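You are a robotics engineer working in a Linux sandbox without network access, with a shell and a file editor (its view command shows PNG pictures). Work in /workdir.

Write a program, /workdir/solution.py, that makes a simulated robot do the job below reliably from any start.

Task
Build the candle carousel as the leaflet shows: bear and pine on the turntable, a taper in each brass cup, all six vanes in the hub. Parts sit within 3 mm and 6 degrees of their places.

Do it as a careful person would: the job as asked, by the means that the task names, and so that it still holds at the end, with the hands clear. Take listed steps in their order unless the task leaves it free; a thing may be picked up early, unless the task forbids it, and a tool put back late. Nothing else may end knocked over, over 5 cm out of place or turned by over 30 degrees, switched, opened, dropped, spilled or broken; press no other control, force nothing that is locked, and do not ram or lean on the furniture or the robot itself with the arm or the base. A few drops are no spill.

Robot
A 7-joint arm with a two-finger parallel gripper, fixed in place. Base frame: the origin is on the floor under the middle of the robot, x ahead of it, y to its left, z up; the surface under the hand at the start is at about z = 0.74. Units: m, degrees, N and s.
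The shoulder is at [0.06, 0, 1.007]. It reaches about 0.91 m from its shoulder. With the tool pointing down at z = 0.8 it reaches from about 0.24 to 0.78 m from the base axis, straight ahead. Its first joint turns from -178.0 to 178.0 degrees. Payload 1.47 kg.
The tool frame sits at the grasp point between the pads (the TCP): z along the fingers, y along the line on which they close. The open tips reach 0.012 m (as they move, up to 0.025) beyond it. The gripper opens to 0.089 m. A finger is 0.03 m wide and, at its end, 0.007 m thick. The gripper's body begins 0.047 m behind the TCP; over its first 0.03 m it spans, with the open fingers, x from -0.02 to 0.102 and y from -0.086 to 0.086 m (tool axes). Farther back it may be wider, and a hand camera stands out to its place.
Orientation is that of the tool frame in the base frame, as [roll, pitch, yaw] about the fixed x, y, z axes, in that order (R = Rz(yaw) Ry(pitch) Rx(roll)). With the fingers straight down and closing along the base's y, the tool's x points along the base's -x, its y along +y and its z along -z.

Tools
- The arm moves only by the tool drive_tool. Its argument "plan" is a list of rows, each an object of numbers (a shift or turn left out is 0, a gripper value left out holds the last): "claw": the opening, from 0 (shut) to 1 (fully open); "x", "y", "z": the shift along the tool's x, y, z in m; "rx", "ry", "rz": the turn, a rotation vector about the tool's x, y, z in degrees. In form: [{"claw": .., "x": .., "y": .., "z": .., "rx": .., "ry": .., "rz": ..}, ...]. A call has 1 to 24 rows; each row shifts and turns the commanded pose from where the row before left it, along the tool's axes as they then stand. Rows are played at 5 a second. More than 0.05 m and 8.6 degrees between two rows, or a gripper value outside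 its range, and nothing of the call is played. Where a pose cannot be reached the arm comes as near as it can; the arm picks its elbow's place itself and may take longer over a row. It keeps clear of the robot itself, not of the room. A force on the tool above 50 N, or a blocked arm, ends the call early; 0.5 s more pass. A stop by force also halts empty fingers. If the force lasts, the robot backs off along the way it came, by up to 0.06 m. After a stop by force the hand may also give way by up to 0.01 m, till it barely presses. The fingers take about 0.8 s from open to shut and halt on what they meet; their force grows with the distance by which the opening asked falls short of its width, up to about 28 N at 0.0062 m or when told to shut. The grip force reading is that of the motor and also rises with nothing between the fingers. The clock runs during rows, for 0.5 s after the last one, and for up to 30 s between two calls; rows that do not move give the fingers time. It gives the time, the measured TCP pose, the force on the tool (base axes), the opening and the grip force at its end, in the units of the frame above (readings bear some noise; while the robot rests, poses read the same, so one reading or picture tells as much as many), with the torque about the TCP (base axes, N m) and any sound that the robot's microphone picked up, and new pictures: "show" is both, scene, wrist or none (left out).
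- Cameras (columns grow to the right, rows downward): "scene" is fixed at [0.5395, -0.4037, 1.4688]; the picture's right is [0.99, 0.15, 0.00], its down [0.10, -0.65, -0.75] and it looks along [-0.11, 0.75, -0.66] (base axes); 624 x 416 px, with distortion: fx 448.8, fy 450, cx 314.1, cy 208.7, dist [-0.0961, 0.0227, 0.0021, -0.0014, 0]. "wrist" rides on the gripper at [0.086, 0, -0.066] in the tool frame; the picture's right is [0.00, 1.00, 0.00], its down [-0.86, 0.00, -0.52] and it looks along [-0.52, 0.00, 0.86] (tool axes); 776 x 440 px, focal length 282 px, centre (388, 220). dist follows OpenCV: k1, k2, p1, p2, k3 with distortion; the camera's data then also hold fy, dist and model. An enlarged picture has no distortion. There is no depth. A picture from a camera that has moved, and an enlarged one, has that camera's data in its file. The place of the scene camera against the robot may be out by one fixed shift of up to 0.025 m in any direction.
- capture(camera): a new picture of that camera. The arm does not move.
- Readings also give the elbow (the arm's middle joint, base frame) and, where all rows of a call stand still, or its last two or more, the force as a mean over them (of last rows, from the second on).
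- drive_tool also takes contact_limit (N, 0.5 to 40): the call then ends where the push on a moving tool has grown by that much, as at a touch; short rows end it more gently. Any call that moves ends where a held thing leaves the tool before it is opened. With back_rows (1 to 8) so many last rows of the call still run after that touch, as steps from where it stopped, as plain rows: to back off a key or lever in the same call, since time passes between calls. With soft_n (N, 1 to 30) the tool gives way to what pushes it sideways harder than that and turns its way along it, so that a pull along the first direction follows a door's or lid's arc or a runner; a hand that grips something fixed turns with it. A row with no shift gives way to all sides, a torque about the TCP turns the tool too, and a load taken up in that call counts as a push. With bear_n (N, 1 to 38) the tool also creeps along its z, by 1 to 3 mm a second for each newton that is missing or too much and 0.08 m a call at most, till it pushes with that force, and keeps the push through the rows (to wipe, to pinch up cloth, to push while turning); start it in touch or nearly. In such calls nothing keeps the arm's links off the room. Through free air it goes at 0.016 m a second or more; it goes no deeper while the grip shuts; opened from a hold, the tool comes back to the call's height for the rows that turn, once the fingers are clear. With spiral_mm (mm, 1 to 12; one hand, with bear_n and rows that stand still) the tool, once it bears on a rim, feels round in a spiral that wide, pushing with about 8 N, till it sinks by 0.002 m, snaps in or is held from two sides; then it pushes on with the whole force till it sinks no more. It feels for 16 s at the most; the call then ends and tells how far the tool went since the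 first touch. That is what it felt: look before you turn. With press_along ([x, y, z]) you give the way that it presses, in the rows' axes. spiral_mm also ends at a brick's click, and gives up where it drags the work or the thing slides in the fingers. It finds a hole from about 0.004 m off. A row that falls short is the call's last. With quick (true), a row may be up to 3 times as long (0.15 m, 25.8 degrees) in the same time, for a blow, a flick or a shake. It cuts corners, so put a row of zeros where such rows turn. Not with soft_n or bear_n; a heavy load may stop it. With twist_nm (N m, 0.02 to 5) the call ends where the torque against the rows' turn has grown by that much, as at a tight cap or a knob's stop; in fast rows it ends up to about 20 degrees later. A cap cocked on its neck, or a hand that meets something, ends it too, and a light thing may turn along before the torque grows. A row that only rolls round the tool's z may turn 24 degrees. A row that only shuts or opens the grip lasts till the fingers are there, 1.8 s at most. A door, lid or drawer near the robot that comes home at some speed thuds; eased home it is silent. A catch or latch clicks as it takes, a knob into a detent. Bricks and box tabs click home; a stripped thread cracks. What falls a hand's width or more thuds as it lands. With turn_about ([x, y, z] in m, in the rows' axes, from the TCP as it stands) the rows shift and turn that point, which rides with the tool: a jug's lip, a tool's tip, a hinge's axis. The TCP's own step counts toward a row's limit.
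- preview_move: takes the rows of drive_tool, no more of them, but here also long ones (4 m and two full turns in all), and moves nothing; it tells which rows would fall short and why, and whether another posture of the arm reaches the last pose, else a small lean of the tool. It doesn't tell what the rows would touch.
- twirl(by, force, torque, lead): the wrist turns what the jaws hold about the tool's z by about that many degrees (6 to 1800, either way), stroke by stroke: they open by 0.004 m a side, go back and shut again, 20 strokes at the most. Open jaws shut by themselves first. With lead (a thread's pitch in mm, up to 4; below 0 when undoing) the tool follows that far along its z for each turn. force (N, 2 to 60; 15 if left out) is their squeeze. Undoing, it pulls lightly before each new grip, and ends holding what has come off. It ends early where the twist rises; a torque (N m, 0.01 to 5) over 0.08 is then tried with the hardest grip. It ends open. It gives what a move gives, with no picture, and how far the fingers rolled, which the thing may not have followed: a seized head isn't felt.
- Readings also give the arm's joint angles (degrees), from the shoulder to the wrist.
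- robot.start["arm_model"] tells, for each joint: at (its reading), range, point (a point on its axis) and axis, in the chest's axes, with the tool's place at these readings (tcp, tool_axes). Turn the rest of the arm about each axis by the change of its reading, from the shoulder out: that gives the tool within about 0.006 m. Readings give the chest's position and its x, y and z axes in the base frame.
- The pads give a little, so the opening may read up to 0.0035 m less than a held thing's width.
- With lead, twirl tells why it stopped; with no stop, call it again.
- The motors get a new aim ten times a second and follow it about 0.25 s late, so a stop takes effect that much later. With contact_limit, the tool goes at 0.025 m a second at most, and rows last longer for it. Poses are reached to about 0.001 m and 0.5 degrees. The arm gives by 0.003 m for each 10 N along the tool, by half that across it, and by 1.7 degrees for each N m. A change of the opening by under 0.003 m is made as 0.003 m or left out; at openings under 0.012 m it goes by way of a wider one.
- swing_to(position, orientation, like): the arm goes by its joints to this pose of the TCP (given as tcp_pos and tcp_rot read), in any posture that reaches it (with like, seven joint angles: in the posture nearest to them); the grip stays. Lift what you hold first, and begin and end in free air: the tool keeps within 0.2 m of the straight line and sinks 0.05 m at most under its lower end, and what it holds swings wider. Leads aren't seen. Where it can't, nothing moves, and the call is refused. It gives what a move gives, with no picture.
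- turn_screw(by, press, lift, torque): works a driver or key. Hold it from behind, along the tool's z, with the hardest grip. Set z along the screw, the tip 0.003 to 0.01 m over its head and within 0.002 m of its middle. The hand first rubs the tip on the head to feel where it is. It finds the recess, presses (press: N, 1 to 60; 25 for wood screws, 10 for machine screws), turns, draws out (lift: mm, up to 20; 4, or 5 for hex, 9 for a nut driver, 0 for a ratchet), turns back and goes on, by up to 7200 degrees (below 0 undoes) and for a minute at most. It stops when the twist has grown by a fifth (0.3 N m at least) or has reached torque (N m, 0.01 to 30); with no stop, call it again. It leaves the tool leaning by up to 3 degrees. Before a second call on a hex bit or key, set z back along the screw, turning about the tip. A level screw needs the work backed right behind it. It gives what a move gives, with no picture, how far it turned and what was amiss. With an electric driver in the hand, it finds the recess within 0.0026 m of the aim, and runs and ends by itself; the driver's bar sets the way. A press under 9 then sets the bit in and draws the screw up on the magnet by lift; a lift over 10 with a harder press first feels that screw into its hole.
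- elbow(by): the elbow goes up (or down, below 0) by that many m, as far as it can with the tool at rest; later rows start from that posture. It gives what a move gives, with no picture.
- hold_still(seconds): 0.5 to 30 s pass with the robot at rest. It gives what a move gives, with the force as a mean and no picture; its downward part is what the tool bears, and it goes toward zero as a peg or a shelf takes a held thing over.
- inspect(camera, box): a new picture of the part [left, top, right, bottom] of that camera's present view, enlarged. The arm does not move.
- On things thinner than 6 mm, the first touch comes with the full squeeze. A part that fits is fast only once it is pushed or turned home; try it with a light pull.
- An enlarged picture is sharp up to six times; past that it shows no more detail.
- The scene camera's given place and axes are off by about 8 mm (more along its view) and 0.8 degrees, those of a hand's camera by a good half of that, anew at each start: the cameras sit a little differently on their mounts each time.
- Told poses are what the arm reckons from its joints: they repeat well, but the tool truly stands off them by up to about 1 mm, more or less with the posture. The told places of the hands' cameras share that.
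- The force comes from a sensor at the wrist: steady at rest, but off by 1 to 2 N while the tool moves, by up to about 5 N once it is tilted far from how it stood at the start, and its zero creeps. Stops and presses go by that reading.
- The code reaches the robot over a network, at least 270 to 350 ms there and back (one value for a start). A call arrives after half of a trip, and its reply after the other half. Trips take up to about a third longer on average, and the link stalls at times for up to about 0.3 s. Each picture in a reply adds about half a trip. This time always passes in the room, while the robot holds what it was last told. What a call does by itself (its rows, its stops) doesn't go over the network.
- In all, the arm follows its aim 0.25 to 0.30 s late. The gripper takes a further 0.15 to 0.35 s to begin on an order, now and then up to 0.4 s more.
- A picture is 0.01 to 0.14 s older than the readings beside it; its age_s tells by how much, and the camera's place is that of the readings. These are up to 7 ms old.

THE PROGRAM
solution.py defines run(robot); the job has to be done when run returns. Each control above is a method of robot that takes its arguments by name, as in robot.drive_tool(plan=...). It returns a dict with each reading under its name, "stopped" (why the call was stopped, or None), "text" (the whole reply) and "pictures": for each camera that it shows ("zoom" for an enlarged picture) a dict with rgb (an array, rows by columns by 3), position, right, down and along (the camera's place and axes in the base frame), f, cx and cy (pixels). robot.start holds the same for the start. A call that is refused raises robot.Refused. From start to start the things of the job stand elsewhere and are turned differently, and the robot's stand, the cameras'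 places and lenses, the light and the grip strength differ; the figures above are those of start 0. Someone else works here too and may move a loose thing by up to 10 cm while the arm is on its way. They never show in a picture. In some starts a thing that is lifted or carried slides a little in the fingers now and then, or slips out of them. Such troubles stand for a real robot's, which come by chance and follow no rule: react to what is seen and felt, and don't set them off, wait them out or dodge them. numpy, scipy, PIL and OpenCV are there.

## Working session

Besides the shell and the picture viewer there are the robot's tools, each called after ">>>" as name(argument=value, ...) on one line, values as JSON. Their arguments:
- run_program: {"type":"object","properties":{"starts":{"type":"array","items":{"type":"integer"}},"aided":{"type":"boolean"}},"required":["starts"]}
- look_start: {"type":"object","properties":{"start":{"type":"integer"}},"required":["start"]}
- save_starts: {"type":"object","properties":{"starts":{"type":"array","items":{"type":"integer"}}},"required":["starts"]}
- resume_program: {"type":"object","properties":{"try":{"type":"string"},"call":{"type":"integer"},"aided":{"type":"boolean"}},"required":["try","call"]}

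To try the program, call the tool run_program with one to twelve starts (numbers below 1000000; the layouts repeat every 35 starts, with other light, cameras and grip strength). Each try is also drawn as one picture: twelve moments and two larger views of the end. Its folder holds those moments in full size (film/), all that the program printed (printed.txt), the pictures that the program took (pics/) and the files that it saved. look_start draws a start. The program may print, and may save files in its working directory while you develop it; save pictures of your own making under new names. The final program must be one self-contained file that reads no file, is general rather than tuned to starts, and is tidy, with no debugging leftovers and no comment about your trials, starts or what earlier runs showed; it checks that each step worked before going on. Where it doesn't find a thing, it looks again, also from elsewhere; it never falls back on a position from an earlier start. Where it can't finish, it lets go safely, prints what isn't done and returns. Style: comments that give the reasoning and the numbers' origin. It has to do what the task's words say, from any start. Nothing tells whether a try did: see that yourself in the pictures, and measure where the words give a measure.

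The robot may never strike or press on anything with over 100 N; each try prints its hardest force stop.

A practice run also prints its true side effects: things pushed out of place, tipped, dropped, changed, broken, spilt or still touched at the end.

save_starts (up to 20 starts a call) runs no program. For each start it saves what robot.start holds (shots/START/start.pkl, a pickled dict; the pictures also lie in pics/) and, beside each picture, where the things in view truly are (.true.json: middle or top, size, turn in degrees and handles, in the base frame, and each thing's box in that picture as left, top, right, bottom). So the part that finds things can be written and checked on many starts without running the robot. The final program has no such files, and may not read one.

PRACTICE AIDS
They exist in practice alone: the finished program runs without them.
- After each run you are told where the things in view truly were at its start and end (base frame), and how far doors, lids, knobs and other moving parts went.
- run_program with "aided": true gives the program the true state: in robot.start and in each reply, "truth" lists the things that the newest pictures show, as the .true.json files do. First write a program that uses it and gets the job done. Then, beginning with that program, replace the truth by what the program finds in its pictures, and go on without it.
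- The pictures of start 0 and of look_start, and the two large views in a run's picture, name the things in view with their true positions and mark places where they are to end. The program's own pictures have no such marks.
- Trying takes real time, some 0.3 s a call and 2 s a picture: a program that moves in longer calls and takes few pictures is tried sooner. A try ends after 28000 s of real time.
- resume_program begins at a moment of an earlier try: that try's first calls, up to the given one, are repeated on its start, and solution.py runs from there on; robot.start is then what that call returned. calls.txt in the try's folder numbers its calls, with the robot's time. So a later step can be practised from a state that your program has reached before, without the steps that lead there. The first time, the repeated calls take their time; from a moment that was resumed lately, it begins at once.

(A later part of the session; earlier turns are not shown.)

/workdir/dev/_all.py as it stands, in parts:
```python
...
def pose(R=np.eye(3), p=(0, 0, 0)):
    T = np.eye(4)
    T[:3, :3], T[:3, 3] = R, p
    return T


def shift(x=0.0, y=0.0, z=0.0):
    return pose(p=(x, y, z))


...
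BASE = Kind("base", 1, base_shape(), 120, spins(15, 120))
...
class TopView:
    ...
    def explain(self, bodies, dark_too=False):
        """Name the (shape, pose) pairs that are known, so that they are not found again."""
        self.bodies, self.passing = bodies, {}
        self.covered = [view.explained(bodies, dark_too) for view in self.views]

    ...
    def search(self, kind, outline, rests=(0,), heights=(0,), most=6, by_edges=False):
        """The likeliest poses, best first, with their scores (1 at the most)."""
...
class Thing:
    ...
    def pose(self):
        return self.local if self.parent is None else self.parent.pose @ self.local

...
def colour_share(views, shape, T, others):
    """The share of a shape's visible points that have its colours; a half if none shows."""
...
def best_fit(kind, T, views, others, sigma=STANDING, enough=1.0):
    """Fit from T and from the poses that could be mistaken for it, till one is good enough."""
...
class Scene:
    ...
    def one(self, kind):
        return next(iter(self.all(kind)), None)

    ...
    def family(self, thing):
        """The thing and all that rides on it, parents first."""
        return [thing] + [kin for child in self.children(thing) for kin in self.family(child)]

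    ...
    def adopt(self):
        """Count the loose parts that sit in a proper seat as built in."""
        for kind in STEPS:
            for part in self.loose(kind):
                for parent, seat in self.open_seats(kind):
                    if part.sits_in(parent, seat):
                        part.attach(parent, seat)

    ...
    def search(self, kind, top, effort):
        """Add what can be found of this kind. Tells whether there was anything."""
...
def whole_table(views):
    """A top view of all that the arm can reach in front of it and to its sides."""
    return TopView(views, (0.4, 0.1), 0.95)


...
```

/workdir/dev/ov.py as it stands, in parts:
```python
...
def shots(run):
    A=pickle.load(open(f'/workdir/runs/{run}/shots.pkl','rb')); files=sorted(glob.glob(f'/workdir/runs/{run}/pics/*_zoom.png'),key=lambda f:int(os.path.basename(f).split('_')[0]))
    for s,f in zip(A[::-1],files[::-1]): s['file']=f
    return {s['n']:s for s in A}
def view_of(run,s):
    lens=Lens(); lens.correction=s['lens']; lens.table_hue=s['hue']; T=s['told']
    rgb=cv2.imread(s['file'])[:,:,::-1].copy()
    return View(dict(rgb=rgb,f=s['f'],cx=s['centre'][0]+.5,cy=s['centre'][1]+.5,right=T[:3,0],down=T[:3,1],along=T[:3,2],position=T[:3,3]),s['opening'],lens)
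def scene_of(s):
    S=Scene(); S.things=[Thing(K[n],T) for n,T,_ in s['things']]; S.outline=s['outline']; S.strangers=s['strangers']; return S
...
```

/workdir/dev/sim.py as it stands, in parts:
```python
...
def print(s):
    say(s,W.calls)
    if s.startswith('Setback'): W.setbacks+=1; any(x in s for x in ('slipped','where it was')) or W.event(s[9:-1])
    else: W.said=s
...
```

```bash
cd /workdir && sed -n 1400,1520p runs/027_start291/log.txt | cut -c1-200; ls runs/027_start291; cat dev/ov.py
```

```text
      #802 drive t1782.4 n2 [0.0686, 0.4692, 0.7761] [-148.3, -9.4, -147.6] w0.0082 F[1.1, 1.0, -1.3] q[90, 40, 4, 92, -10, 80, -117] ''
      #803 drive t1785.7 n12 [0.0681, 0.4691, 0.828] [-148.0, -9.6, -148.0] w0.0082 F[1.2, 1.2, -1.7] q[90, 36, 3, 91, -9, 86, -118] ''
      #804 inspect [200, 204, 579, 418]
    hold vane s0.75 seen0.38 vs expected [-0.4, -1.2, 0.6] [-0.9, -0.4, -0.3] SLID TRUTH d[ 1.3 -1.8 -0.9] yaw 0 tilt 32/32
    plan vane cost 0.7 0.1s grasp [13.9, 1.2, 31.2] [-179.1, -0.4, 179.7] w8.2 seat [476.5, 320.6, 919.1] [0.1, -0.3, 68.2]
  approach
      #805 swing t1789.1 n0 [0.1093, 0.5094, 1.0566] [-148.2, -9.5, -147.8] w0.0082 F[1.2, 0.9, -1.5] q[89, 46, 4, 36, -14, 130, -129] ''
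      #806 swing t1791.5 n0 [0.2162, 0.5052, 1.0571] [-164.3, 19.7, 136.8] w0.0082 F[0.9, 1.0, -1.4] q[77, 37, 0, 48, -9, 118, -60] ''
      #807 swing t1794.0 n0 [0.3183, 0.4717, 1.0574] [170.6, 14.2, 51.9] w0.0082 F[0.7, 0.7, -1.4] q[64, 29, 1, 61, -7, 106, 11] ''
      #808 swing t1796.5 n0 [0.4087, 0.413, 1.0574] [171.9, -2.3, -28.9] w0.0082 F[0.7, 0.9, -1.3] q[52, 20, -1, 75, -3, 93, 80] ''
      #809 swing t1799.0 n0 [0.4802, 0.3331, 1.0564] [-179.2, 0.0, -112.0] w0.0082 F[0.7, 1.1, -1.4] q[42, 11, -4, 89, 0, 80, 150] ''
      #810 swing t1800.2 n0 [0.4804, 0.3338, 1.0034] [-179.2, 0.0, -111.9] w0.0082 F[0.6, 0.9, -1.3] q[42, 11, -4, 97, 0, 71, 150] ''
  find_carousel
      #811 inspect [0, 0, 776, 440]
    hold vane s0.70 seen0.43 vs expected [-0.2, -0.1, -0.4] [-0.2, 0.5, 0.0]  TRUTH d[ 0.4 -0.7 -1.7] yaw 0 tilt 0/1
    refit base s0.63 seen0.5/1 moved [-0.3  1.4 -0. ] 0.2deg  TRUTH d[-1.4  0.5 -1.6] yaw 0 tilt 0/0 0.3s
    refit turntable s0.64 seen0.4/1 moved [ 0.1  0.  -0. ] 1.4deg misfit 0.2mm 0.0deg TRUTH d[-1.3  0.3 -1.6] yaw 0 tilt 0/0 0.4s
    refit hub s0.58 seen0.7/1 moved [ 1.2  0.3 -0.1] 1.3deg misfit 0.9mm 0.4deg TRUTH d[ 0.5 -0.4 -2.1] yaw 1 tilt 0/0 0.0s
      #812 inspect [74, 78, 695, 430]
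    hold vane s0.60 seen0.43 vs expected [-0.3, -0.1, -0.5] [-0.4, 0.6, 0.1]  TRUTH d[ 0.6 -0.6 -1.4] yaw 0 tilt 1/1
    refit hub s0.64 seen0.7/1 moved [0.1 0.  0. ] 0.2deg misfit 0.9mm 0.4deg TRUTH d[ 0.6 -0.4 -2.1] yaw 1 tilt 0/0 0.0s
      #813 drive t1804.6 n8 [0.4822, 0.3355, 0.9728] [-179.2, -0.1, -111.4] w0.0082 F[0.4, 0.6, -1.2] q[42, 13, -4, 100, 0, 67, 150] ''
      #814 inspect [82, 85, 690, 430]
    hold vane s0.70 seen0.43 vs expected [-0.1, -0.2, -0.2] [-0.4, 0.3, 0.1]  TRUTH d[ 0.5 -0.7 -1.1] yaw 1 tilt 1/0
    refit hub s0.59 seen1.4/2 moved [ 0.2 -0.1 -0. ] 0.5deg misfit 1.2mm 0.6deg TRUTH d[ 0.8 -0.4 -2.1] yaw 0 tilt 1/0 0.0s
  insert
      #815 drive t1806.8 n3 [0.4827, 0.3357, 0.9659] [-178.9, -0.4, -111.9] w0.0082 F[0.3, 1.1, -1.3] q[42, 13, -4, 100, 0, 66, 151] ''
    settled [0.1 0.1 0.3] 0.2deg
      #816 drive t1810.3 n13 [0.4829, 0.3359, 0.9496] [-178.9, -0.4, -111.9] w0.0082 F[0.5, 1.2, 1.4] q[39, 14, 0, 102, -1, 64, 151] ''
  lowered: touched False short [0.5 0.3 2. ]
      #817 drive t1812.0 n2 [0.4829, 0.3359, 0.9477] [-178.9, -0.4, -111.9] w0.016 F[0.3, 0.8, -1.2] q[39, 14, 0, 102, -1, 63, 151] ''
      #818 drive t1814.3 n7 [0.4825, 0.3362, 1.0133] [-178.9, -0.4, -111.9] w0.016 F[0.7, 0.9, -1.5] q[39, 12, 0, 94, -1, 73, 151] ''
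      #819 inspect [171, 88, 606, 334]
    refit hub s0.59 seen0.7/1 moved [ 0.  -0.1  0. ] 0.2deg misfit 1.2mm 0.5deg TRUTH d[-0.2 -0.6 -2.1] yaw 0 tilt 1/0 0.0s
    refit vane s0.78 seen0.6/1 moved [ 0.2  0.3 -0.1] 3.3deg misfit 0.4mm 3.3deg TRUTH d[ 0.1 -0.6 -2.2] yaw 1 tilt 3/4 0.0s
  built 8s cpu
STEP vane t 1814.3 call 819
    plan vane cost 35.4 2.9s grasp [-0.0, -7.0, -27.3] [0.0, 0.0, -90.0] w8.0 TABLE [531.2, -35.1, 751.4] [-117.3, -8.8, 14.4]
  study vane [373.9, 19.4, 751.0] [156.5, -3.2, -0.6]
      #820 swing t1820.4 n0 [0.4895, 0.058, 0.9868] [179.9, -10.2, -147.5] w0.016 F[0.0, 0.7, -1.3] q[23, 0, -14, 112, -4, 77, 158] ''
      #821 swing t1822.7 n0 [0.4887, 0.0567, 0.8608] [180.0, -10.0, -147.5] w0.016 F[0.1, 0.8, -1.4] q[11, 8, -1, 125, -4, 57, 159] ''
      #822 inspect [0, 0, 776, 440]
      #823 inspect [214, 2, 570, 204]
      #824 swing t1825.5 n0 [0.4883, 0.0573, 0.9879] [-180.0, -9.8, -147.5] w0.016 F[0.3, 1.1, -1.2] q[11, -1, -1, 113, -4, 77, 158] ''
      #825 swing t1827.0 n0 [0.4749, -0.043, 0.9866] [179.7, 9.8, -147.4] w0.016 F[0.2, 0.9, -1.4] q[-9, -16, 0, 132, 8, 57, 134] ''
      #826 swing t1828.5 n0 [0.4746, -0.0427, 0.8514] [179.8, 10.2, -147.4] w0.016 F[0.3, 1.0, -1.3] q[-8, -4, 0, 144, 13, 32, 129] ''
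      #827 inspect [0, 0, 776, 440]
      #828 inspect [365, 55, 693, 242]
    refit vane s0.72 seen3.6/4 moved [0.2 0.5 0.4] 5.1deg  TRUTH d[-0.4  1.8  4.5] yaw 0 tilt 152/28 0.1s
    refit vane holder s0.68 seen2.1/4 moved [ 1.2  0.8 -0.1] 0.3deg  TRUTH d[-1.  -0.6 -0.4] yaw 0 tilt 0/0 0.1s
    plan vane cost 44.4 3.4s grasp [-0.0, -7.0, -30.3] [0.0, 0.0, -90.0] w8.0 TABLE [531.2, -35.1, 751.4] [-117.3, -8.8, 14.4]
  take
      #829 drive t1834.7 n2 [0.4748, -0.0426, 0.8519] [179.9, 10.2, -147.4] w0.016 F[0.3, 1.0, -1.2] q[-8, -4, 0, 145, 13, 32, 129] ''
      #830 swing t1836.5 n0 [0.4748, -0.0422, 0.9912] [180.0, 10.4, -147.4] w0.016 F[0.4, 0.9, -0.9] q[-9, -17, 0, 132, 8, 57, 134] ''
      #831 swing t1839.4 n0 [0.4042, 0.0107, 0.9794] [171.7, -3.3, -26.8] w0.016 F[0.6, 0.5, -0.9] q[6, -24, 1, 138, -9, 68, 38] ''
      #832 swing t1842.4 n0 [0.3533, 0.0151, 0.9906] [178.1, 28.2, 89.6] w0.016 F[0.8, 1.1, -1.3] q[23, -31, 0, 144, -27, 79, -59] ''
      #833 swing t1844.0 n0 [0.3535, 0.0157, 0.8344] [177.9, 28.4, 89.4] w0.016 F[0.9, 0.9, -1.7] q[20, -14, 0, 157, -36, 51, -44] ''
      #834 swing t1845.3 n0 [0.372, 0.0624, 0.8344] [177.8, 28.3, 89.4] w0.016 F[0.9, 1.0, -1.5] q[23, -7, 4, 150, -32, 54, -40] ''
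      #835 inspect [362, 137, 569, 254]
    refit vane s0.70 seen4.4/5 moved [-0.   0.  -0.1] 0.1deg  TRUTH d[-0.4  1.8  4.4] yaw 0 tilt 152/28 0.1s
      #836 drive t1847.3 n2 [0.3721, 0.0632, 0.814] [177.8, 28.3, 89.3] w0.016 F[0.8, 0.9, -1.6] q[22, -4, 4, 150, -35, 50, -37] ''
      #837 drive t1850.4 n11 [0.3737, 0.0419, 0.7749] [177.9, 28.3, 89.4] w0.016 F[0.8, 1.2, -1.5] q[20, 3, 1, 152, -42, 43, -33] ''
      #838 drive t1852.2 n2 [0.3741, 0.0411, 0.7752] [177.8, 28.3, 89.4] w0.0 F[0.8, 1.2, -1.6] q[20, 3, 1, 152, -42, 43, -33] ''
      #839 drive t1854.2 n2 [0.3741, 0.0411, 0.7752] [177.8, 28.3, 89.4] w0.016 F[0.9, 1.1, -1.5] q[20, 3, 1, 152, -42, 43, -33] ''
      #840 drive t1856.5 n7 [0.3717, 0.063, 0.8342] [177.8, 28.2, 89.4] w0.016 F[0.8, 0.9, -1.5] q[22, -7, 4, 150, -32, 53, -40] ''
PRINT Setback: the fingers did not shut on the vane. t 1856.5 call 840
      #841 swing t1857.9 n0 [0.3536, 0.0166, 0.8345] [177.8, 28.2, 89.4] w0.016 F[0.8, 1.0, -1.3] q[19, -14, 1, 157, -36, 51, -44] ''
      #842 swing t1859.5 n0 [0.3538, 0.0173, 0.9892] [177.8, 28.1, 89.5] w0.016 F[1.0, 0.9, -1.8] q[22, -31, 2, 144, -26, 78, -59] ''
      #843 swing t1861.4 n0 [0.5015, 0.0876, 1.1005] [-179.9, 0.0, 51.1] w0.016 F[0.5, 1.0, -1.0] q[16, -5, -4, 101, 0, 84, -40] ''
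      #844 drive t1863.0 n2 [0.501, 0.0879, 1.1004] [-179.9, -0.1, 51.3] w0.0201 F[0.4, 0.9, -1.0] q[16, -5, -4, 101, 0, 84, -40] ''
SURVEY t 1863.0
      #845 swing t1865.3 n0 [0.2478, 0.4672, 1.1034] [179.8, -14.8, 67.9] w0.0201 F[-0.1, 1.1, -0.8] q[66, -7, 2, 107, 0, 65, 0] ''
      #846 inspect [0, 0, 776, 440]
      #847 swing t1867.7 n0 [0.4825, 0.2727, 1.1027] [-180.0, -15.1, 32.8] w0.0201 F[0.2, 0.5, -1.1] q[34, -7, -1, 107, 0, 65, 0] ''
      #848 inspect [0, 0, 776, 440]
      #849 swing t1870.9 n0 [0.5631, -0.0167, 1.1037] [179.9, -15.1, -1.8] w0.0201 F[0.6, 1.1, -1.1] q[0, -7, -2, 107, 0, 65, 0] ''
      #850 inspect [0, 0, 776, 440]
      #851 swing t1873.4 n0 [0.4337, -0.3367, 1.1034] [-179.8, -15.1, -42.0] w0.0201 F[0.3, 1.1, -1.6] q[-42, -7, 0, 107, 0, 65, 0] ''
      #852 inspect [0, 0, 776, 440]
      #853 swing t1876.4 n0 [0.6709, -0.3133, 1.0867] [179.8, -35.2, -27.0] w0.0201 F[1.4, 1.2, -1.1] q[-27, 16, 0, 91, 0, 37, 0] ''
      #854 inspect [0, 0, 776, 440]
      #855 swing t1879.5 n0 [0.7409, 0.094, 1.0863] [-179.8, -34.9, 7.7] w0.0201 F[0.8, 1.4, -1.0] q[8, 16, 0, 91, 0, 38, 0] ''
      #856 inspect [0, 0, 776, 440]
      #857 swing t1882.6 n0 [0.6029, 0.422, 1.0865] [179.9, -34.9, 38.0] w0.0201 F[0.3, 1.2, -0.9] q[37, 16, 1, 91, -1, 38, 0] ''
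      #858 inspect [0, 0, 776, 440]
      #859 swing t1884.9 n0 [0.3164, 0.6366, 1.0859] [179.9, -34.9, 67.8] w0.0201 F[-0.2, 1.2, -0.7] q[68, 16, 0, 91, 0, 38, 1] ''
      #860 inspect [0, 0, 776, 440]
      #861 swing t1887.3 n0 [-0.0957, 0.6678, 1.0866] [-179.8, -35.2, 103.1] w0.0201 F[-0.6, 0.9, -0.5] q[95, 16, 10, 92, -4, 37, 3] ''
      #862 inspect [0, 0, 776, 440]
PRINT Setback: the base is not to be seen. t 1887.3 call 862
      #863 swing t1893.8 n0 [-0.0416, 0.4392, 1.0997] [179.9, 0.1, 100.4] w0.0201 F[0.2, 0.9, -1.1] q[90, -5, 12, 101, 1, 84, 2] ''
      #864 drive t1895.1 n2 [-0.0414, 0.4391, 1.0998] [179.9, 0.0, 100.4] w0.0201 F[0.2, 0.7, -1.2] q[90, -5, 12, 101, 1, 84, 2] ''
SURVEY t 1895.1
      #865 swing t1896.7 n0 [-0.0268, 0.4963, 1.1034] [-179.8, -14.9, 99.9] w0.0201 F[0.0, 0.7, -1.0] q[96, -7, 3, 107, 1, 65, -1] ''
      #866 inspect [0, 0, 776, 440]
      #867 swing t1899.3 n0 [0.3126, 0.4356, 1.1029] [-180.0, -15.2, 60.1] w0.0201 F[0.1, 1.0, -1.0] q[59, -7, 1, 107, 0, 65, 0] ''
      #868 inspect [0, 0, 776, 440]
      #869 swing t1902.4 n0 [0.5165, 0.214, 1.1033] [179.9, -15.0, 25.0] w0.0201 F[0.4, 0.9, -1.1] q[24, -7, 1, 107, 0, 65, 0] ''
      #870 inspect [0, 0, 776, 440]
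      #871 swing t1904.8 n0 [0.556, -0.088, 1.1032] [-179.6, -14.9, -10.1] w0.0201 F[0.6, 0.8, -1.0] q[-9, -7, -1, 107, 0, 65, 0] ''
      #872 inspect [0, 0, 776, 440]
      #873 swing t1908.0 n0 [0.3844, -0.3851, 1.1033] [179.9, -15.0, -49.9] w0.0201 F[0.8, 1.1, -1.2] q[-48, -7, -2, 107, 0, 65, 0] ''
      #874 inspect [0, 0, 776, 440]
      #875 swing t1911.0 n0 [0.622, -0.3951, 1.0862] [180.0, -35.0, -35.0] w0.0201 F[1.1, 1.2, -1.2] q[-34, 16, -1, 91, 0, 38, 0] ''
      #876 inspect [0, 0, 776, 440]
      #877 swing t1914.2 n0 [0.747, -0.0013, 1.0864] [179.8, -35.0, -0.1] w0.0201 F[0.8, 1.3, -1.0] q[0, 16, 0, 91, 0, 38, 0] ''
      #878 inspect [0, 0, 776, 440]
      #879 swing t1916.4 n0 [0.6555, 0.3433, 1.0859] [179.9, -34.7, 29.9] w0.0201 F[0.6, 0.8, -0.7] q[29, 17, 1, 91, -1, 38, 1] ''
      #880 inspect [0, 0, 776, 440]
      #881 swing t1919.5 n0 [0.4044, 0.5943, 1.0855] [-180.0, -35.0, 59.8] w0.0201 F[0.0, 1.0, -0.6] q[58, 16, 2, 91, -1, 38, 1] ''
      #882 inspect [0, 0, 776, 440]
      #883 swing t1922.7 n0 [0.0013, 0.685, 1.0863] [179.9, -35.0, 94.9] w0.0201 F[-0.6, 0.7, -0.6] q[93, 17, 3, 91, -1, 38, 1] ''
      #884 inspect [0, 0, 776, 440]
PRINT Setback: the base is not to be seen. t 1922.7 call 884
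      #885 swing t1928.8 n0 [0.0221, 0.4486, 1.1001] [180.0, 0.0, 94.1] w0.0201 F[0.3, 0.8, -1.3] q[89, -5, 6, 101, 0, 84, 0] ''
      #886 drive t1930.1 n2 [0.0222, 0.4486, 1.1001] [180.0, 0.0, 94.1] w0.0201 F[0.5, 0.9, -1.3] q[89, -5, 6, 101, 0, 84, 0] ''
SURVEY t 1930.1
      #887 swing t1931.6 n0 [0.0779, 0.5034, 1.1026] [179.9, -14.8, 88.1] w0.0201 F[-0.2, 1.0, -0.8] q[85, -7, 3, 107, 0, 65, 0] ''
      #888 inspect [0, 0, 776, 440]
      #889 swing t1934.0 n0 [0.3984, 0.3735, 1.1035] [-179.8, -15.2, 48.1] w0.0201 F[0.3, 0.6, -0.6] q[48, -7, 0, 107, 0, 65, 0] ''
      #890 inspect [0, 0, 776, 440]
calls.txt
film
film.png
log.txt
pics
printed.txt
shots.pkl
solution.py
# ov.py run cols n1 n2 ... -> v.jpg overlay of the program's model on its pictures
from lib import *
K={k.name:k for k in KINDS}
def shots(run):
    A=pickle.load(open(f'/workdir/runs/{run}/shots.pkl','rb')); files=sorted(glob.glob(f'/workdir/runs/{run}/pics/*_zoom.png'),key=lambda f:int(os.path.basename(f).split('_')[0]))
    for s,f in zip(A[::-1],files[::-1]): s['file']=f
    return {s['n']:s for s in A}
def view_of(run,s):
    lens=Lens(); lens.correction=s['lens']; lens.table_hue=s['hue']; T=s['told']
    rgb=cv2.imread(s['file'])[:,:,::-1].copy()
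    return View(dict(rgb=rgb,f=s['f'],cx=s['centre'][0]+.5,cy=s['centre'][1]+.5,right=T[:3,0],down=T[:3,1],along=T[:3,2],position=T[:3,3]),s['opening'],lens)
def scene_of(s):
    S=Scene(); S.things=[Thing(K[n],T) for n,T,_ in s['things']]; S.outline=s['outline']; S.strangers=s['strangers']; return S
if __name__=='__main__':
    run=sys.argv[1]; A=shots(run); ims=[]; cols=int(sys.argv[2])
    for n in sys.argv[3:]:
        raw=n.endswith('r'); s=A[int(n.strip('r'))]; v=view_of(run,s); B=scene_of(s).bodies()
        if s['load']: B.append((K[s['load'][0]].shape,v.tool@s['load'][2]))
        im=v.rgb[:,:,::-1].copy()
        if not raw:
            for b in B: overlay(v,[b],im,[x for x in B if x is not b])
        ims.append(im if cols<=2 else cv2.resize(im,None,fx=2/cols,fy=2/cols,interpolation=cv2.INTER_AREA))
    mont(ims,cols,'v.jpg')
```

```bash
cd /workdir && dev/py ov.py 027_start291 2 823r 823 828r 828 835r 835 && cp dev/v.jpg dev/v1.jpg && dev/py ov.py 027_start291 2 846 848 850 858 860 856
```

```text
(no output)
```

View /workdir/dev/v1.jpg

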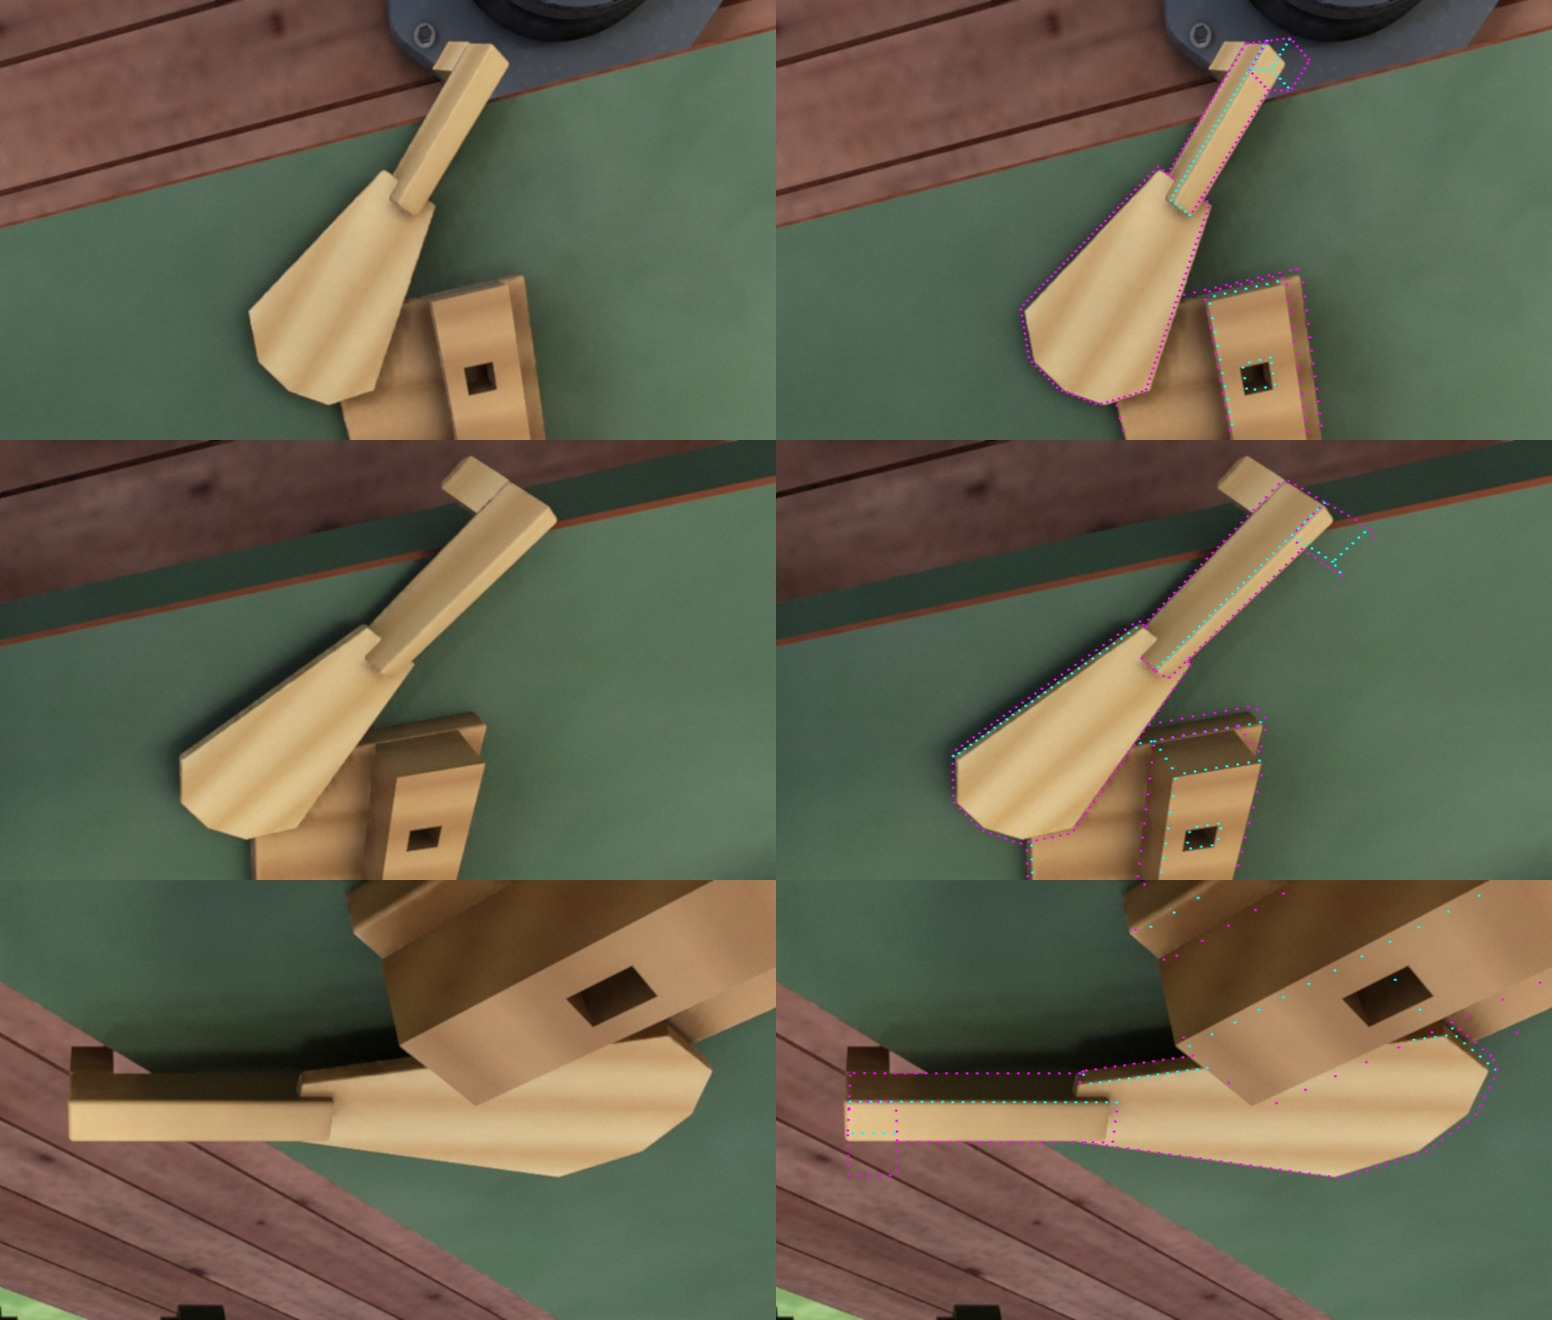

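View /workdir/dev/v.jpg

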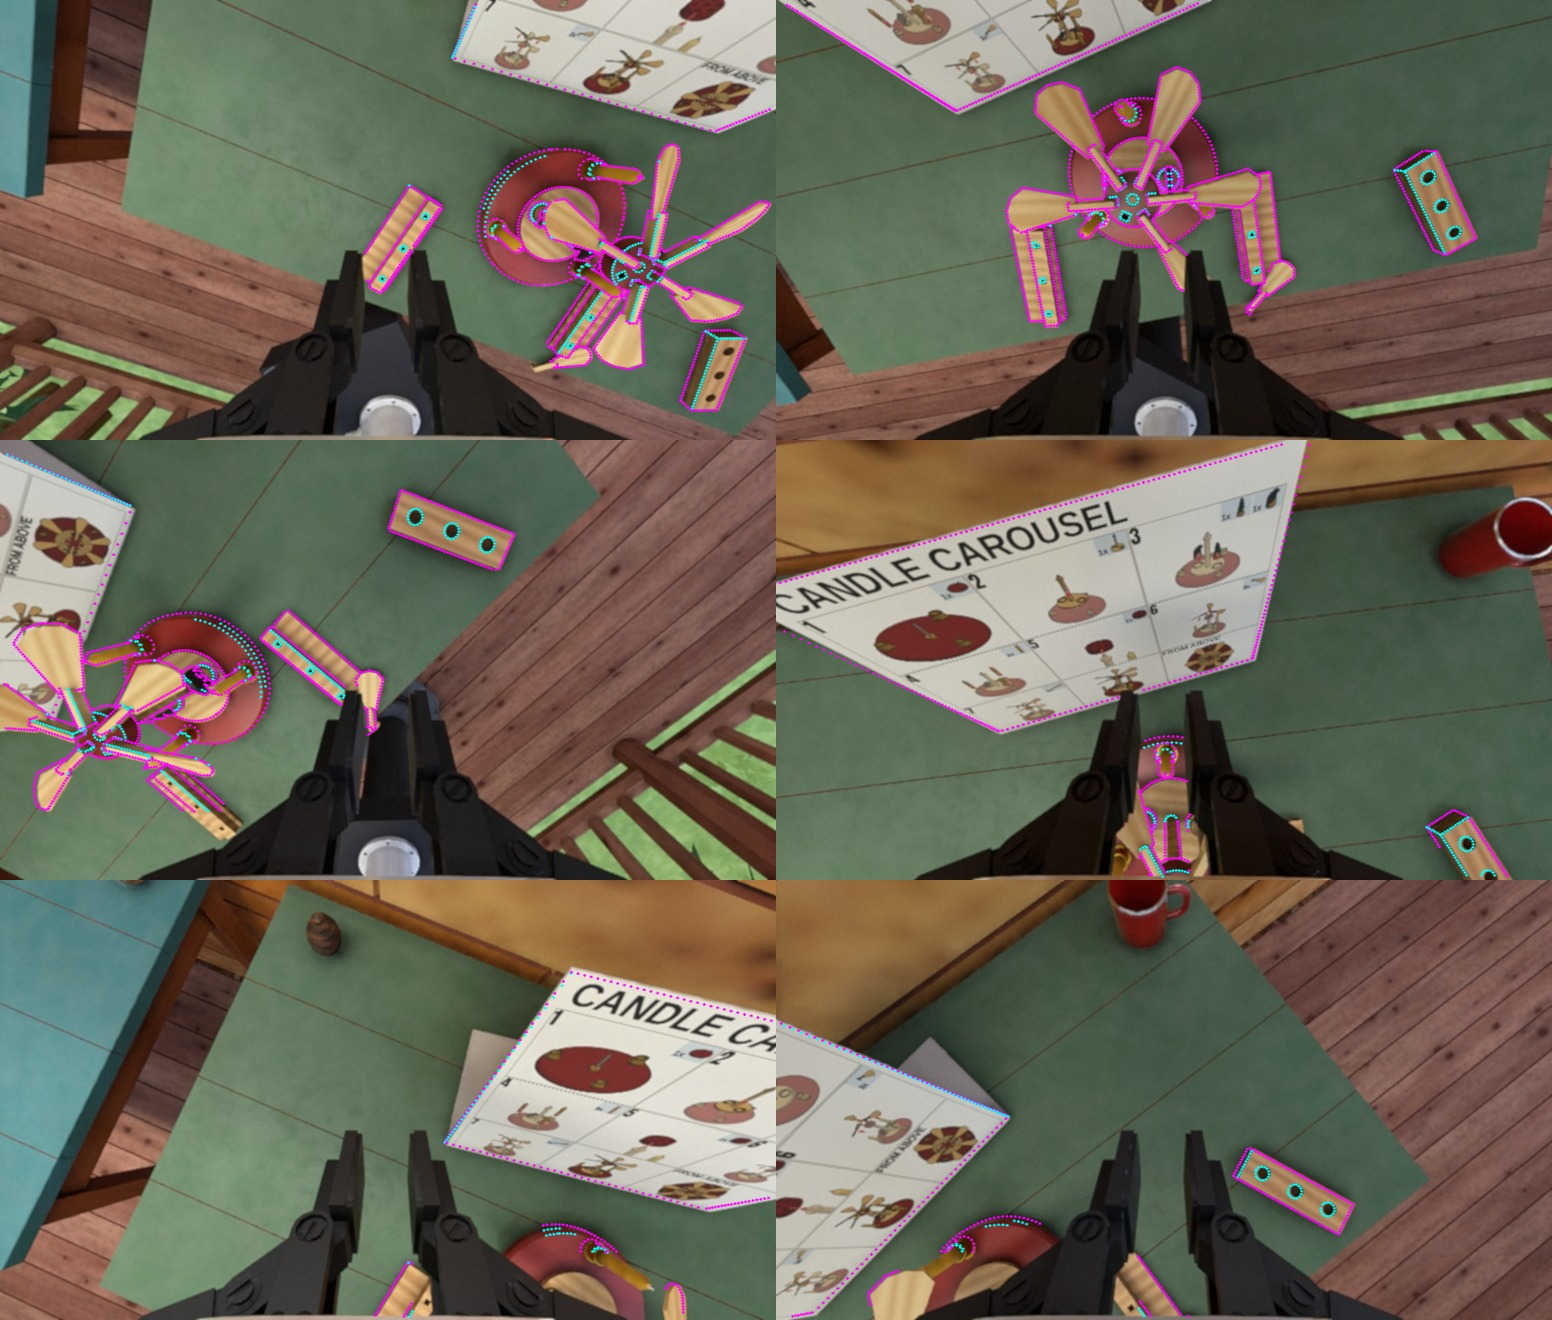

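```bash
cd /workdir && cat dev/rb.py; dev/py th.py 027_start291 vane | head -40; grep -n "POINT\|MARKS" -A2 src/30_kit.py; sed -n 1,173p src/30_kit.py
```

```text
from ov import *
def builder_at(run,n):
    A=shots(run); s=A[max(k for k in A if k<=n)]
    st=pickle.load(open(f"/workdir/shots/{int(run.split('start')[1])%35}/start.pkl",'rb')); st.setdefault('stopped',None)
    class R: start=st
    B=Builder(R); S=scene_of(s); B.scene.things,B.scene.outline,B.scene.strangers=S.things,S.outline,S.strangers; B.scene.adopt(); B.arm.joints=s['joints']
    return B
5 vane hub [0.57, 0.05, 0.749] -51.0 0
5 carousel vane [0.317, 0.682, 0.747] 125.0 33
5 carousel vane [0.365, 0.469, 0.747] -172.0 33
5 carousel vane [0.252, 0.437, 0.763] 125.0 5
5 carousel vane [0.426, 0.017, 0.746] 0.0 28
5 carousel vane [0.72, 0.099, 0.747] -70.0 33
5 carousel vane [0.639, 0.212, 0.747] -79.0 33
7 vane holder [0.222, 0.367, 0.752] 125.0 0
9 vane holder [0.499, 0.102, 0.752] -45.0 0
481 vane hub [0.58, 0.006, 0.769] 168.0 90
506 vane hub [0.098, 0.463, 0.749] -124.0 180
533 vane hub [0.574, -0.025, 0.769] -8.0 90
683 carousel vane [0.099, 0.48, 0.747] -3.0 33
792 carousel vane [0.103, 0.476, 0.747] 32.0 33
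147:POINT = Shape("amber").lathe([(4, 79), (3, 83)]).done(1.5)
148-END_FOR_END = shift(z=78 * MM) @ rot("x", 180)
149-BASE = Kind("base", 1, base_shape(), 120, spins(15, 120))
--
171:MARKS = {BASE: with_cups(Shape("amber")), TURNTABLE: with_rings(Shape("wood"))}
172-# Where the kit keeps some of its parts.
173-STORES = {VANE: (HOLDER, SLOTS), TAPER: (BLOCK, BORES)}


# ---------------------------------------------------------------------------
# The kit: sizes in mm, measured on the parts; z is up as they are built in
# ---------------------------------------------------------------------------

TABLE = 0.74                # the work surface, as given with the robot
UPRIGHT = rot("x", 90)      # stands an outline up in the x-z plane
CUPS = [rot("z", 90 + 120 * k) @ shift(94.2 * MM, 0, 25 * MM) for k in range(3)]
RINGS = [rot("z", 180 * k) @ shift(39 * MM, 0, 6 * MM) @ rot("z", -90) for k in range(2)]
SOCKETS = [rot("z", 60 * k) @ shift(19.1 * MM, 0, 18 * MM) for k in range(6)]
WASHER = shift(z=28 * MM)   # where the turntable sits on the base
COLLAR = shift(z=135 * MM)  # where the hub sits on the turntable
BORES = [shift(55 * MM * k, 0, 6 * MM) for k in (-1, 0, 1)]
SLOTS = [shift(-12.8 * MM, 65 * MM * k, 24.7 * MM) @ rot("y", 5) for k in (-1, 0, 1)]


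def with_cups(shape):
    for cup in CUPS:
        centre = cup[:2, 3] / MM
        shape.lathe([(16, 22), (16, 23), (13, 23), (13, 40)], centre, "amber")
        shape.hole(circle(11.1, 24, centre), 40, colour="amber")
    return shape.done(4)


def base_shape():
    shape = Shape("red").lathe([(115, 0), (115, 16), (110, 22)], count=96)
    shape.lathe([(11, 22), (11, 28)], colour="amber")
    return with_cups(shape.lathe([(3, 28), (3, 77), (1.5, 79)], colour="steel"))


def with_rings(shape):
    for ring in RINGS:
        centre = ring[:2, 3] / MM
        shape.lathe([(17.1, 6), (17.1, 11.7)], centre).hole(circle(15.3, 24, centre), 11.7)
    return shape.done()


def turntable_shape():
    return with_rings(Shape("wood").lathe([(60, 0), (60, 6), (9, 6), (9, 123.1), (13, 130.4), (13, 135),
                                           (5, 135), (5, 149.1), (3.8, 151)]))


def figure_shape(outline, colour):
    """A flat figure on a round foot. The foot's chamfer lies in the shade and shows no edge."""
    shape = Shape("wood").lathe([(14, 1.6), (14, 9.8)])
    shape.add_solid(np.r_[level(circle(12.5, 16), 0), level(circle(14, 16), 1.6)])
    return shape.prism(outline, -3.9, 3.9, colour, UPRIGHT).done()


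def pine_shape():
    half = [(3.9, 10), (3.9, 18.5), (18.9, 18.5), (7.9, 34.5), (14.9, 34.5), (4.9, 50.5), (9.9, 50.5)]
    return figure_shape(half + [(0, 67.8)] + [(-x, z) for x, z in reversed(half)], "green")


def bear_shape():
    return figure_shape([
        (-18.7, 10), (-14.2, 10), (-11.2, 22.1), (-7.4, 10), (-2, 10), (-5, 22.4), (2.1, 23),
        (2.3, 10), (6.6, 10), (8.7, 22), (11.4, 10), (18, 10), (15.3, 14.1), (14.4, 25.2),
        (19.3, 27.6), (25, 27.7), (26.5, 29.7), (23.3, 34.8), (17.9, 38.1), (17.3, 41.2),
        (14.7, 39.9), (9.1, 44.5), (3.6, 41.8), (-5.2, 43.3), (-13, 42.4), (-17.6, 36.7),
        (-19.1, 27.7)], "black")


def taper_shape():
    shape = Shape("amber").lathe([(9, 2.2), (9, 75.8), (3, 85.3)], smooth=True)
    shape.add_solid(np.r_[level(circle(7, 16), 0), level(circle(9, 16), 2.2)])
    return shape.lathe([(0.8, 85.3), (0.8, 91.3)], colour="steel", smooth=True).done()


def hub_shape():
    shape = Shape("red").lathe([(28.3, 0), (28.3, 18)]).hole(circle(5.5, 24), 18)
    for socket in SOCKETS:
        mouth = level(rectangle(-4.25, 4.25, -4.25, 4.25), 0) * MM
        shape.hole(apply(socket, mouth)[:, :2] / MM, 18)
    return shape.hole(circle(5.5, 24), 0, -UP).done()


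def vane_shape():
    """The origin is where the peg leaves the shank; x runs out to the blade."""
    shape = Shape("wood").prism(rectangle(-4, 4, -3.9, 3.9), -11.5, 0)
    shape.add_solid(np.r_[level(rectangle(-4, 4, -3.9, 3.9), -11.5),
                          level(rectangle(-2.5, 2.5, -2.4, 2.4), -13)])
    shape.prism(rectangle(-4, 42, -3.9, 3.9), 0, 11.7)
    blade = [(36, -9), (92, -23), (104, -13), (107, 0), (104, 13), (92, 23), (36, 9)]
    return shape.prism(blade, -1.4, 1.4, frame=shift(z=6 * MM) @ rot("x", 30)).done()


def block_shape():
    shape = Shape("wood").prism(rectangle(-85, 85, -25, 25), 0, 22)
    for bore in BORES:
        shape.hole(circle(10.2, 24, bore[:2, 3] / MM), 22)
    return shape.done(3)


def holder_shape():
    shape = Shape("wood").prism(rectangle(-32.5, 32.5, -90, 90), 0, 8)
    shape.prism(rectangle(-24.6, -2.4, -90, 90), 8, 24)
    for slot in SLOTS:
        shape.hole(rectangle(-4.25, 4.25, -4.25, 4.25) + slot[:2, 3] / MM, 24)
    return shape.done(3)


def leaflet_shape():
    """A card that leans back; its foot lies behind it, out of the arm's way."""
    card = [(-97, 0), (-94.5, 0), (47, 265), (45, 266)]
    return Shape("white").prism(card, -210, 210, frame=rot("z", 90) @ UPRIGHT).done(8)


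def spins(step, period):
    return [rot("z", angle) for angle in range(0, period, step)]


class Kind:
    """A sort of thing.

    period: the turn about z after which it looks the same (0 if it is round).
    doubts: moves that change its looks so little that a fit has to try each of them.
    downs:  the sides that it may rest on, the usual one first; None is standing upright.
            flips counts the quarter turns from each of them to the usual one.
    slack:  how far it may lean when it is let go, and still fall onto that side.
    entry:  how far (mm) it sinks from first touching its seat to sitting in it.
    nose:   the point (mm) that meets the seat first.
    """

    def __init__(self, name, count, shape, period, doubts=(np.eye(4),), downs=(None,), slack=0,
                 entry=0, nose=(0, 0, 0)):
        self.name, self.count, self.shape = name, count, shape
        self.period, self.doubts, self.slack = period, doubts, slack
        self.rests = [np.eye(4) if down is None else shape.resting(down) for down in downs]
        self.flips = [round(lean(rest @ inv(self.rests[0])) / 90) for rest in self.rests]
        self.entry, self.nose = entry * MM, np.array(nose) * MM
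        # Propped on something it may lean any way. These are close enough together for a fit.
        askew = [rot("y", angle) @ spin for angle in range(25, 180, 26) for spin in spins(45, period or 1)]
        self.attitudes = self.rests + [shift(z=-apply(T, shape.corners)[:, 2].min()) @ T for T in askew]


def rolled(angle):
    """A vane's turn about the middle line of its shank."""
    return shift(z=6 * MM) @ rot("x", angle) @ shift(z=-6 * MM)


# A vane may lie propped on something, rolled and pitched about the middle of its blade.
PROPPED = [shift(0.07, 0, 0.006) @ rot("y", pitch) @ rot("x", roll) @ shift(-0.07, 0, -0.006)
           for pitch in (0, 14, -14, -28) for roll in (0, 25, -25)]
# The taper's point, and the turn about the middle of its straight part that swaps its ends.
POINT = Shape("amber").lathe([(4, 79), (3, 83)]).done(1.5)
END_FOR_END = shift(z=78 * MM) @ rot("x", 180)
BASE = Kind("base", 1, base_shape(), 120, spins(15, 120))
TURNTABLE = Kind("turntable", 1, turntable_shape(), 180, spins(15, 180), [None, (1, 0, 0.3)], 36, 51)
# A fallen figure mostly lies flat, but it is thick enough to stay on any edge of its outline.
BEAR = Kind("bear", 1, bear_shape(), 360, spins(180, 360),
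            [None, (0, 1, 0), (0, -1, 0), (-1, 0, 0), (0.9, 0, -0.5), (-0.9, 0, -0.5), (0.9, 0, 0.5),
             (0, 0, 1)], 18, 5.7)
PINE = Kind("pine", 1, pine_shape(), 180, downs=[None, (0, 1, 0), (1, 0, 0.3), (1, 0, -0.3)],
            slack=18, entry=5.7)
TAPER = Kind("taper", 3, taper_shape(), 0, downs=[None, (1, 0, 0)], entry=15)
HUB = Kind("hub", 1, hub_shape(), 60, spins(15, 60), [None, (1, 0, 0), (0, 0, 1)], 9, 16)
VANE = Kind("vane", 6, vane_shape(), 360, PROPPED, [(0, 0, -1), (0, 1, 0), (0, -0.5, 0.87)], 27, 13,
            nose=(0, 0, -13))
BLOCK = Kind("candle block", 1, block_shape(), 180)
HOLDER = Kind("vane holder", 2, holder_shape(), 360,
              [spin @ shift(y=y * MM) for spin in spins(180, 360) for y in (0, -14, 14)])
LEAFLET = Kind("leaflet", 1, leaflet_shape(), 360)
# In the order of the search: what is easy to tell comes first, and then explains the rest.
KINDS = (BASE, LEAFLET, TURNTABLE, HUB, TAPER, HOLDER, BLOCK, BEAR, PINE, VANE)
# The steps of the leaflet: each kind of part, what it goes onto, and the seats there.
STEPS = {TURNTABLE: (BASE, [WASHER]), BEAR: (TURNTABLE, RINGS), PINE: (TURNTABLE, RINGS),
         TAPER: (BASE, CUPS), HUB: (TURNTABLE, [COLLAR]), VANE: (HUB, SOCKETS)}
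# All that tells the heading of the two large round things.
MARKS = {BASE: with_cups(Shape("amber")), TURNTABLE: with_rings(Shape("wood"))}
# Where the kit keeps some of its parts.
STORES = {VANE: (HOLDER, SLOTS), TAPER: (BLOCK, BORES)}
```

```bash
cd /workdir && dev/py - <<'EOF'
from ov import *
run='027_start291'; A=shots(run)
for lo,hi in ((846,862),(866,884),(888,904)):
    ns=[n for n in A if lo<=n<=hi]
    V=[view_of(run,A[n]) for n in ns]; S=scene_of(A[ns[0]]); S.adopt()
    base=S.one(BASE); top=whole_table(V); top.explain([])
    riders=[t.body for t in S.family(base)[1:]]
    print(len(riders))
    for T in [base.pose]+[T for _,T in top.search(BASE,S.outline,most=3)]:
        m=shift(*(T-base.pose)[:3,3])
        a=best_fit(BASE,T,V,[]); b=best_fit(BASE,T,V,[(s,m@P) for s,P in riders])
        print(T[:3,3].round(3),'bare %.2f %.2f'%(a.support,a.seen),'riders %.2f %.2f'%(b.support,b.seen), b.pose[:3,3].round(3), 'col %.2f'%colour_share(V,BASE.shape,b.pose,[(s,m@P) for s,P in riders]))
EOF
```

```text
12
[0.5 0.3 0.7] bare 0.27 3.49 riders 0.33 2.55 [0.5 0.3 0.7] col 0.74
[1.1 0.2 0.7] bare 0.05 2.57 riders 0.04 2.38 [1.1 0.2 0.7] col 0.24
[1.1 0.2 0.7] bare 0.07 2.61 riders 0.06 2.39 [1.1 0.2 0.7] col 0.46
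[0.5 0.3 0.7] bare 0.21 3.49 riders 0.27 2.45 [0.5 0.3 0.7] col 0.61
12
[0.5 0.3 0.7] bare 0.25 3.61 riders 0.34 2.40 [0.5 0.3 0.7] col 0.71
[1.1 0.1 0.7] bare 0.08 1.69 riders 0.08 1.42 [1.1 0.1 0.7] col 0.25
[1.1 0.2 0.7] bare 0.06 1.70 riders 0.05 1.37 [1.1 0.2 0.7] col 0.52
[1.1 0.1 0.7] bare 0.08 1.73 riders 0.07 1.36 [1.1 0.1 0.7] col 0.25
12
[0.5 0.3 0.7] bare 0.27 3.89 riders 0.34 2.69 [0.5 0.3 0.7] col 0.81
[1.1 0.2 0.7] bare 0.06 2.56 riders 0.05 2.29 [1.1 0.2 0.7] col 0.40
[1.1 0.2 0.7] bare 0.05 2.62 riders 0.05 2.09 [1.1 0.2 0.7] col 0.42
[-0.2  0.6  0.7] bare 0.08 2.08 riders 0.09 1.55 [-0.2  0.6  0.7] col 0.55
```

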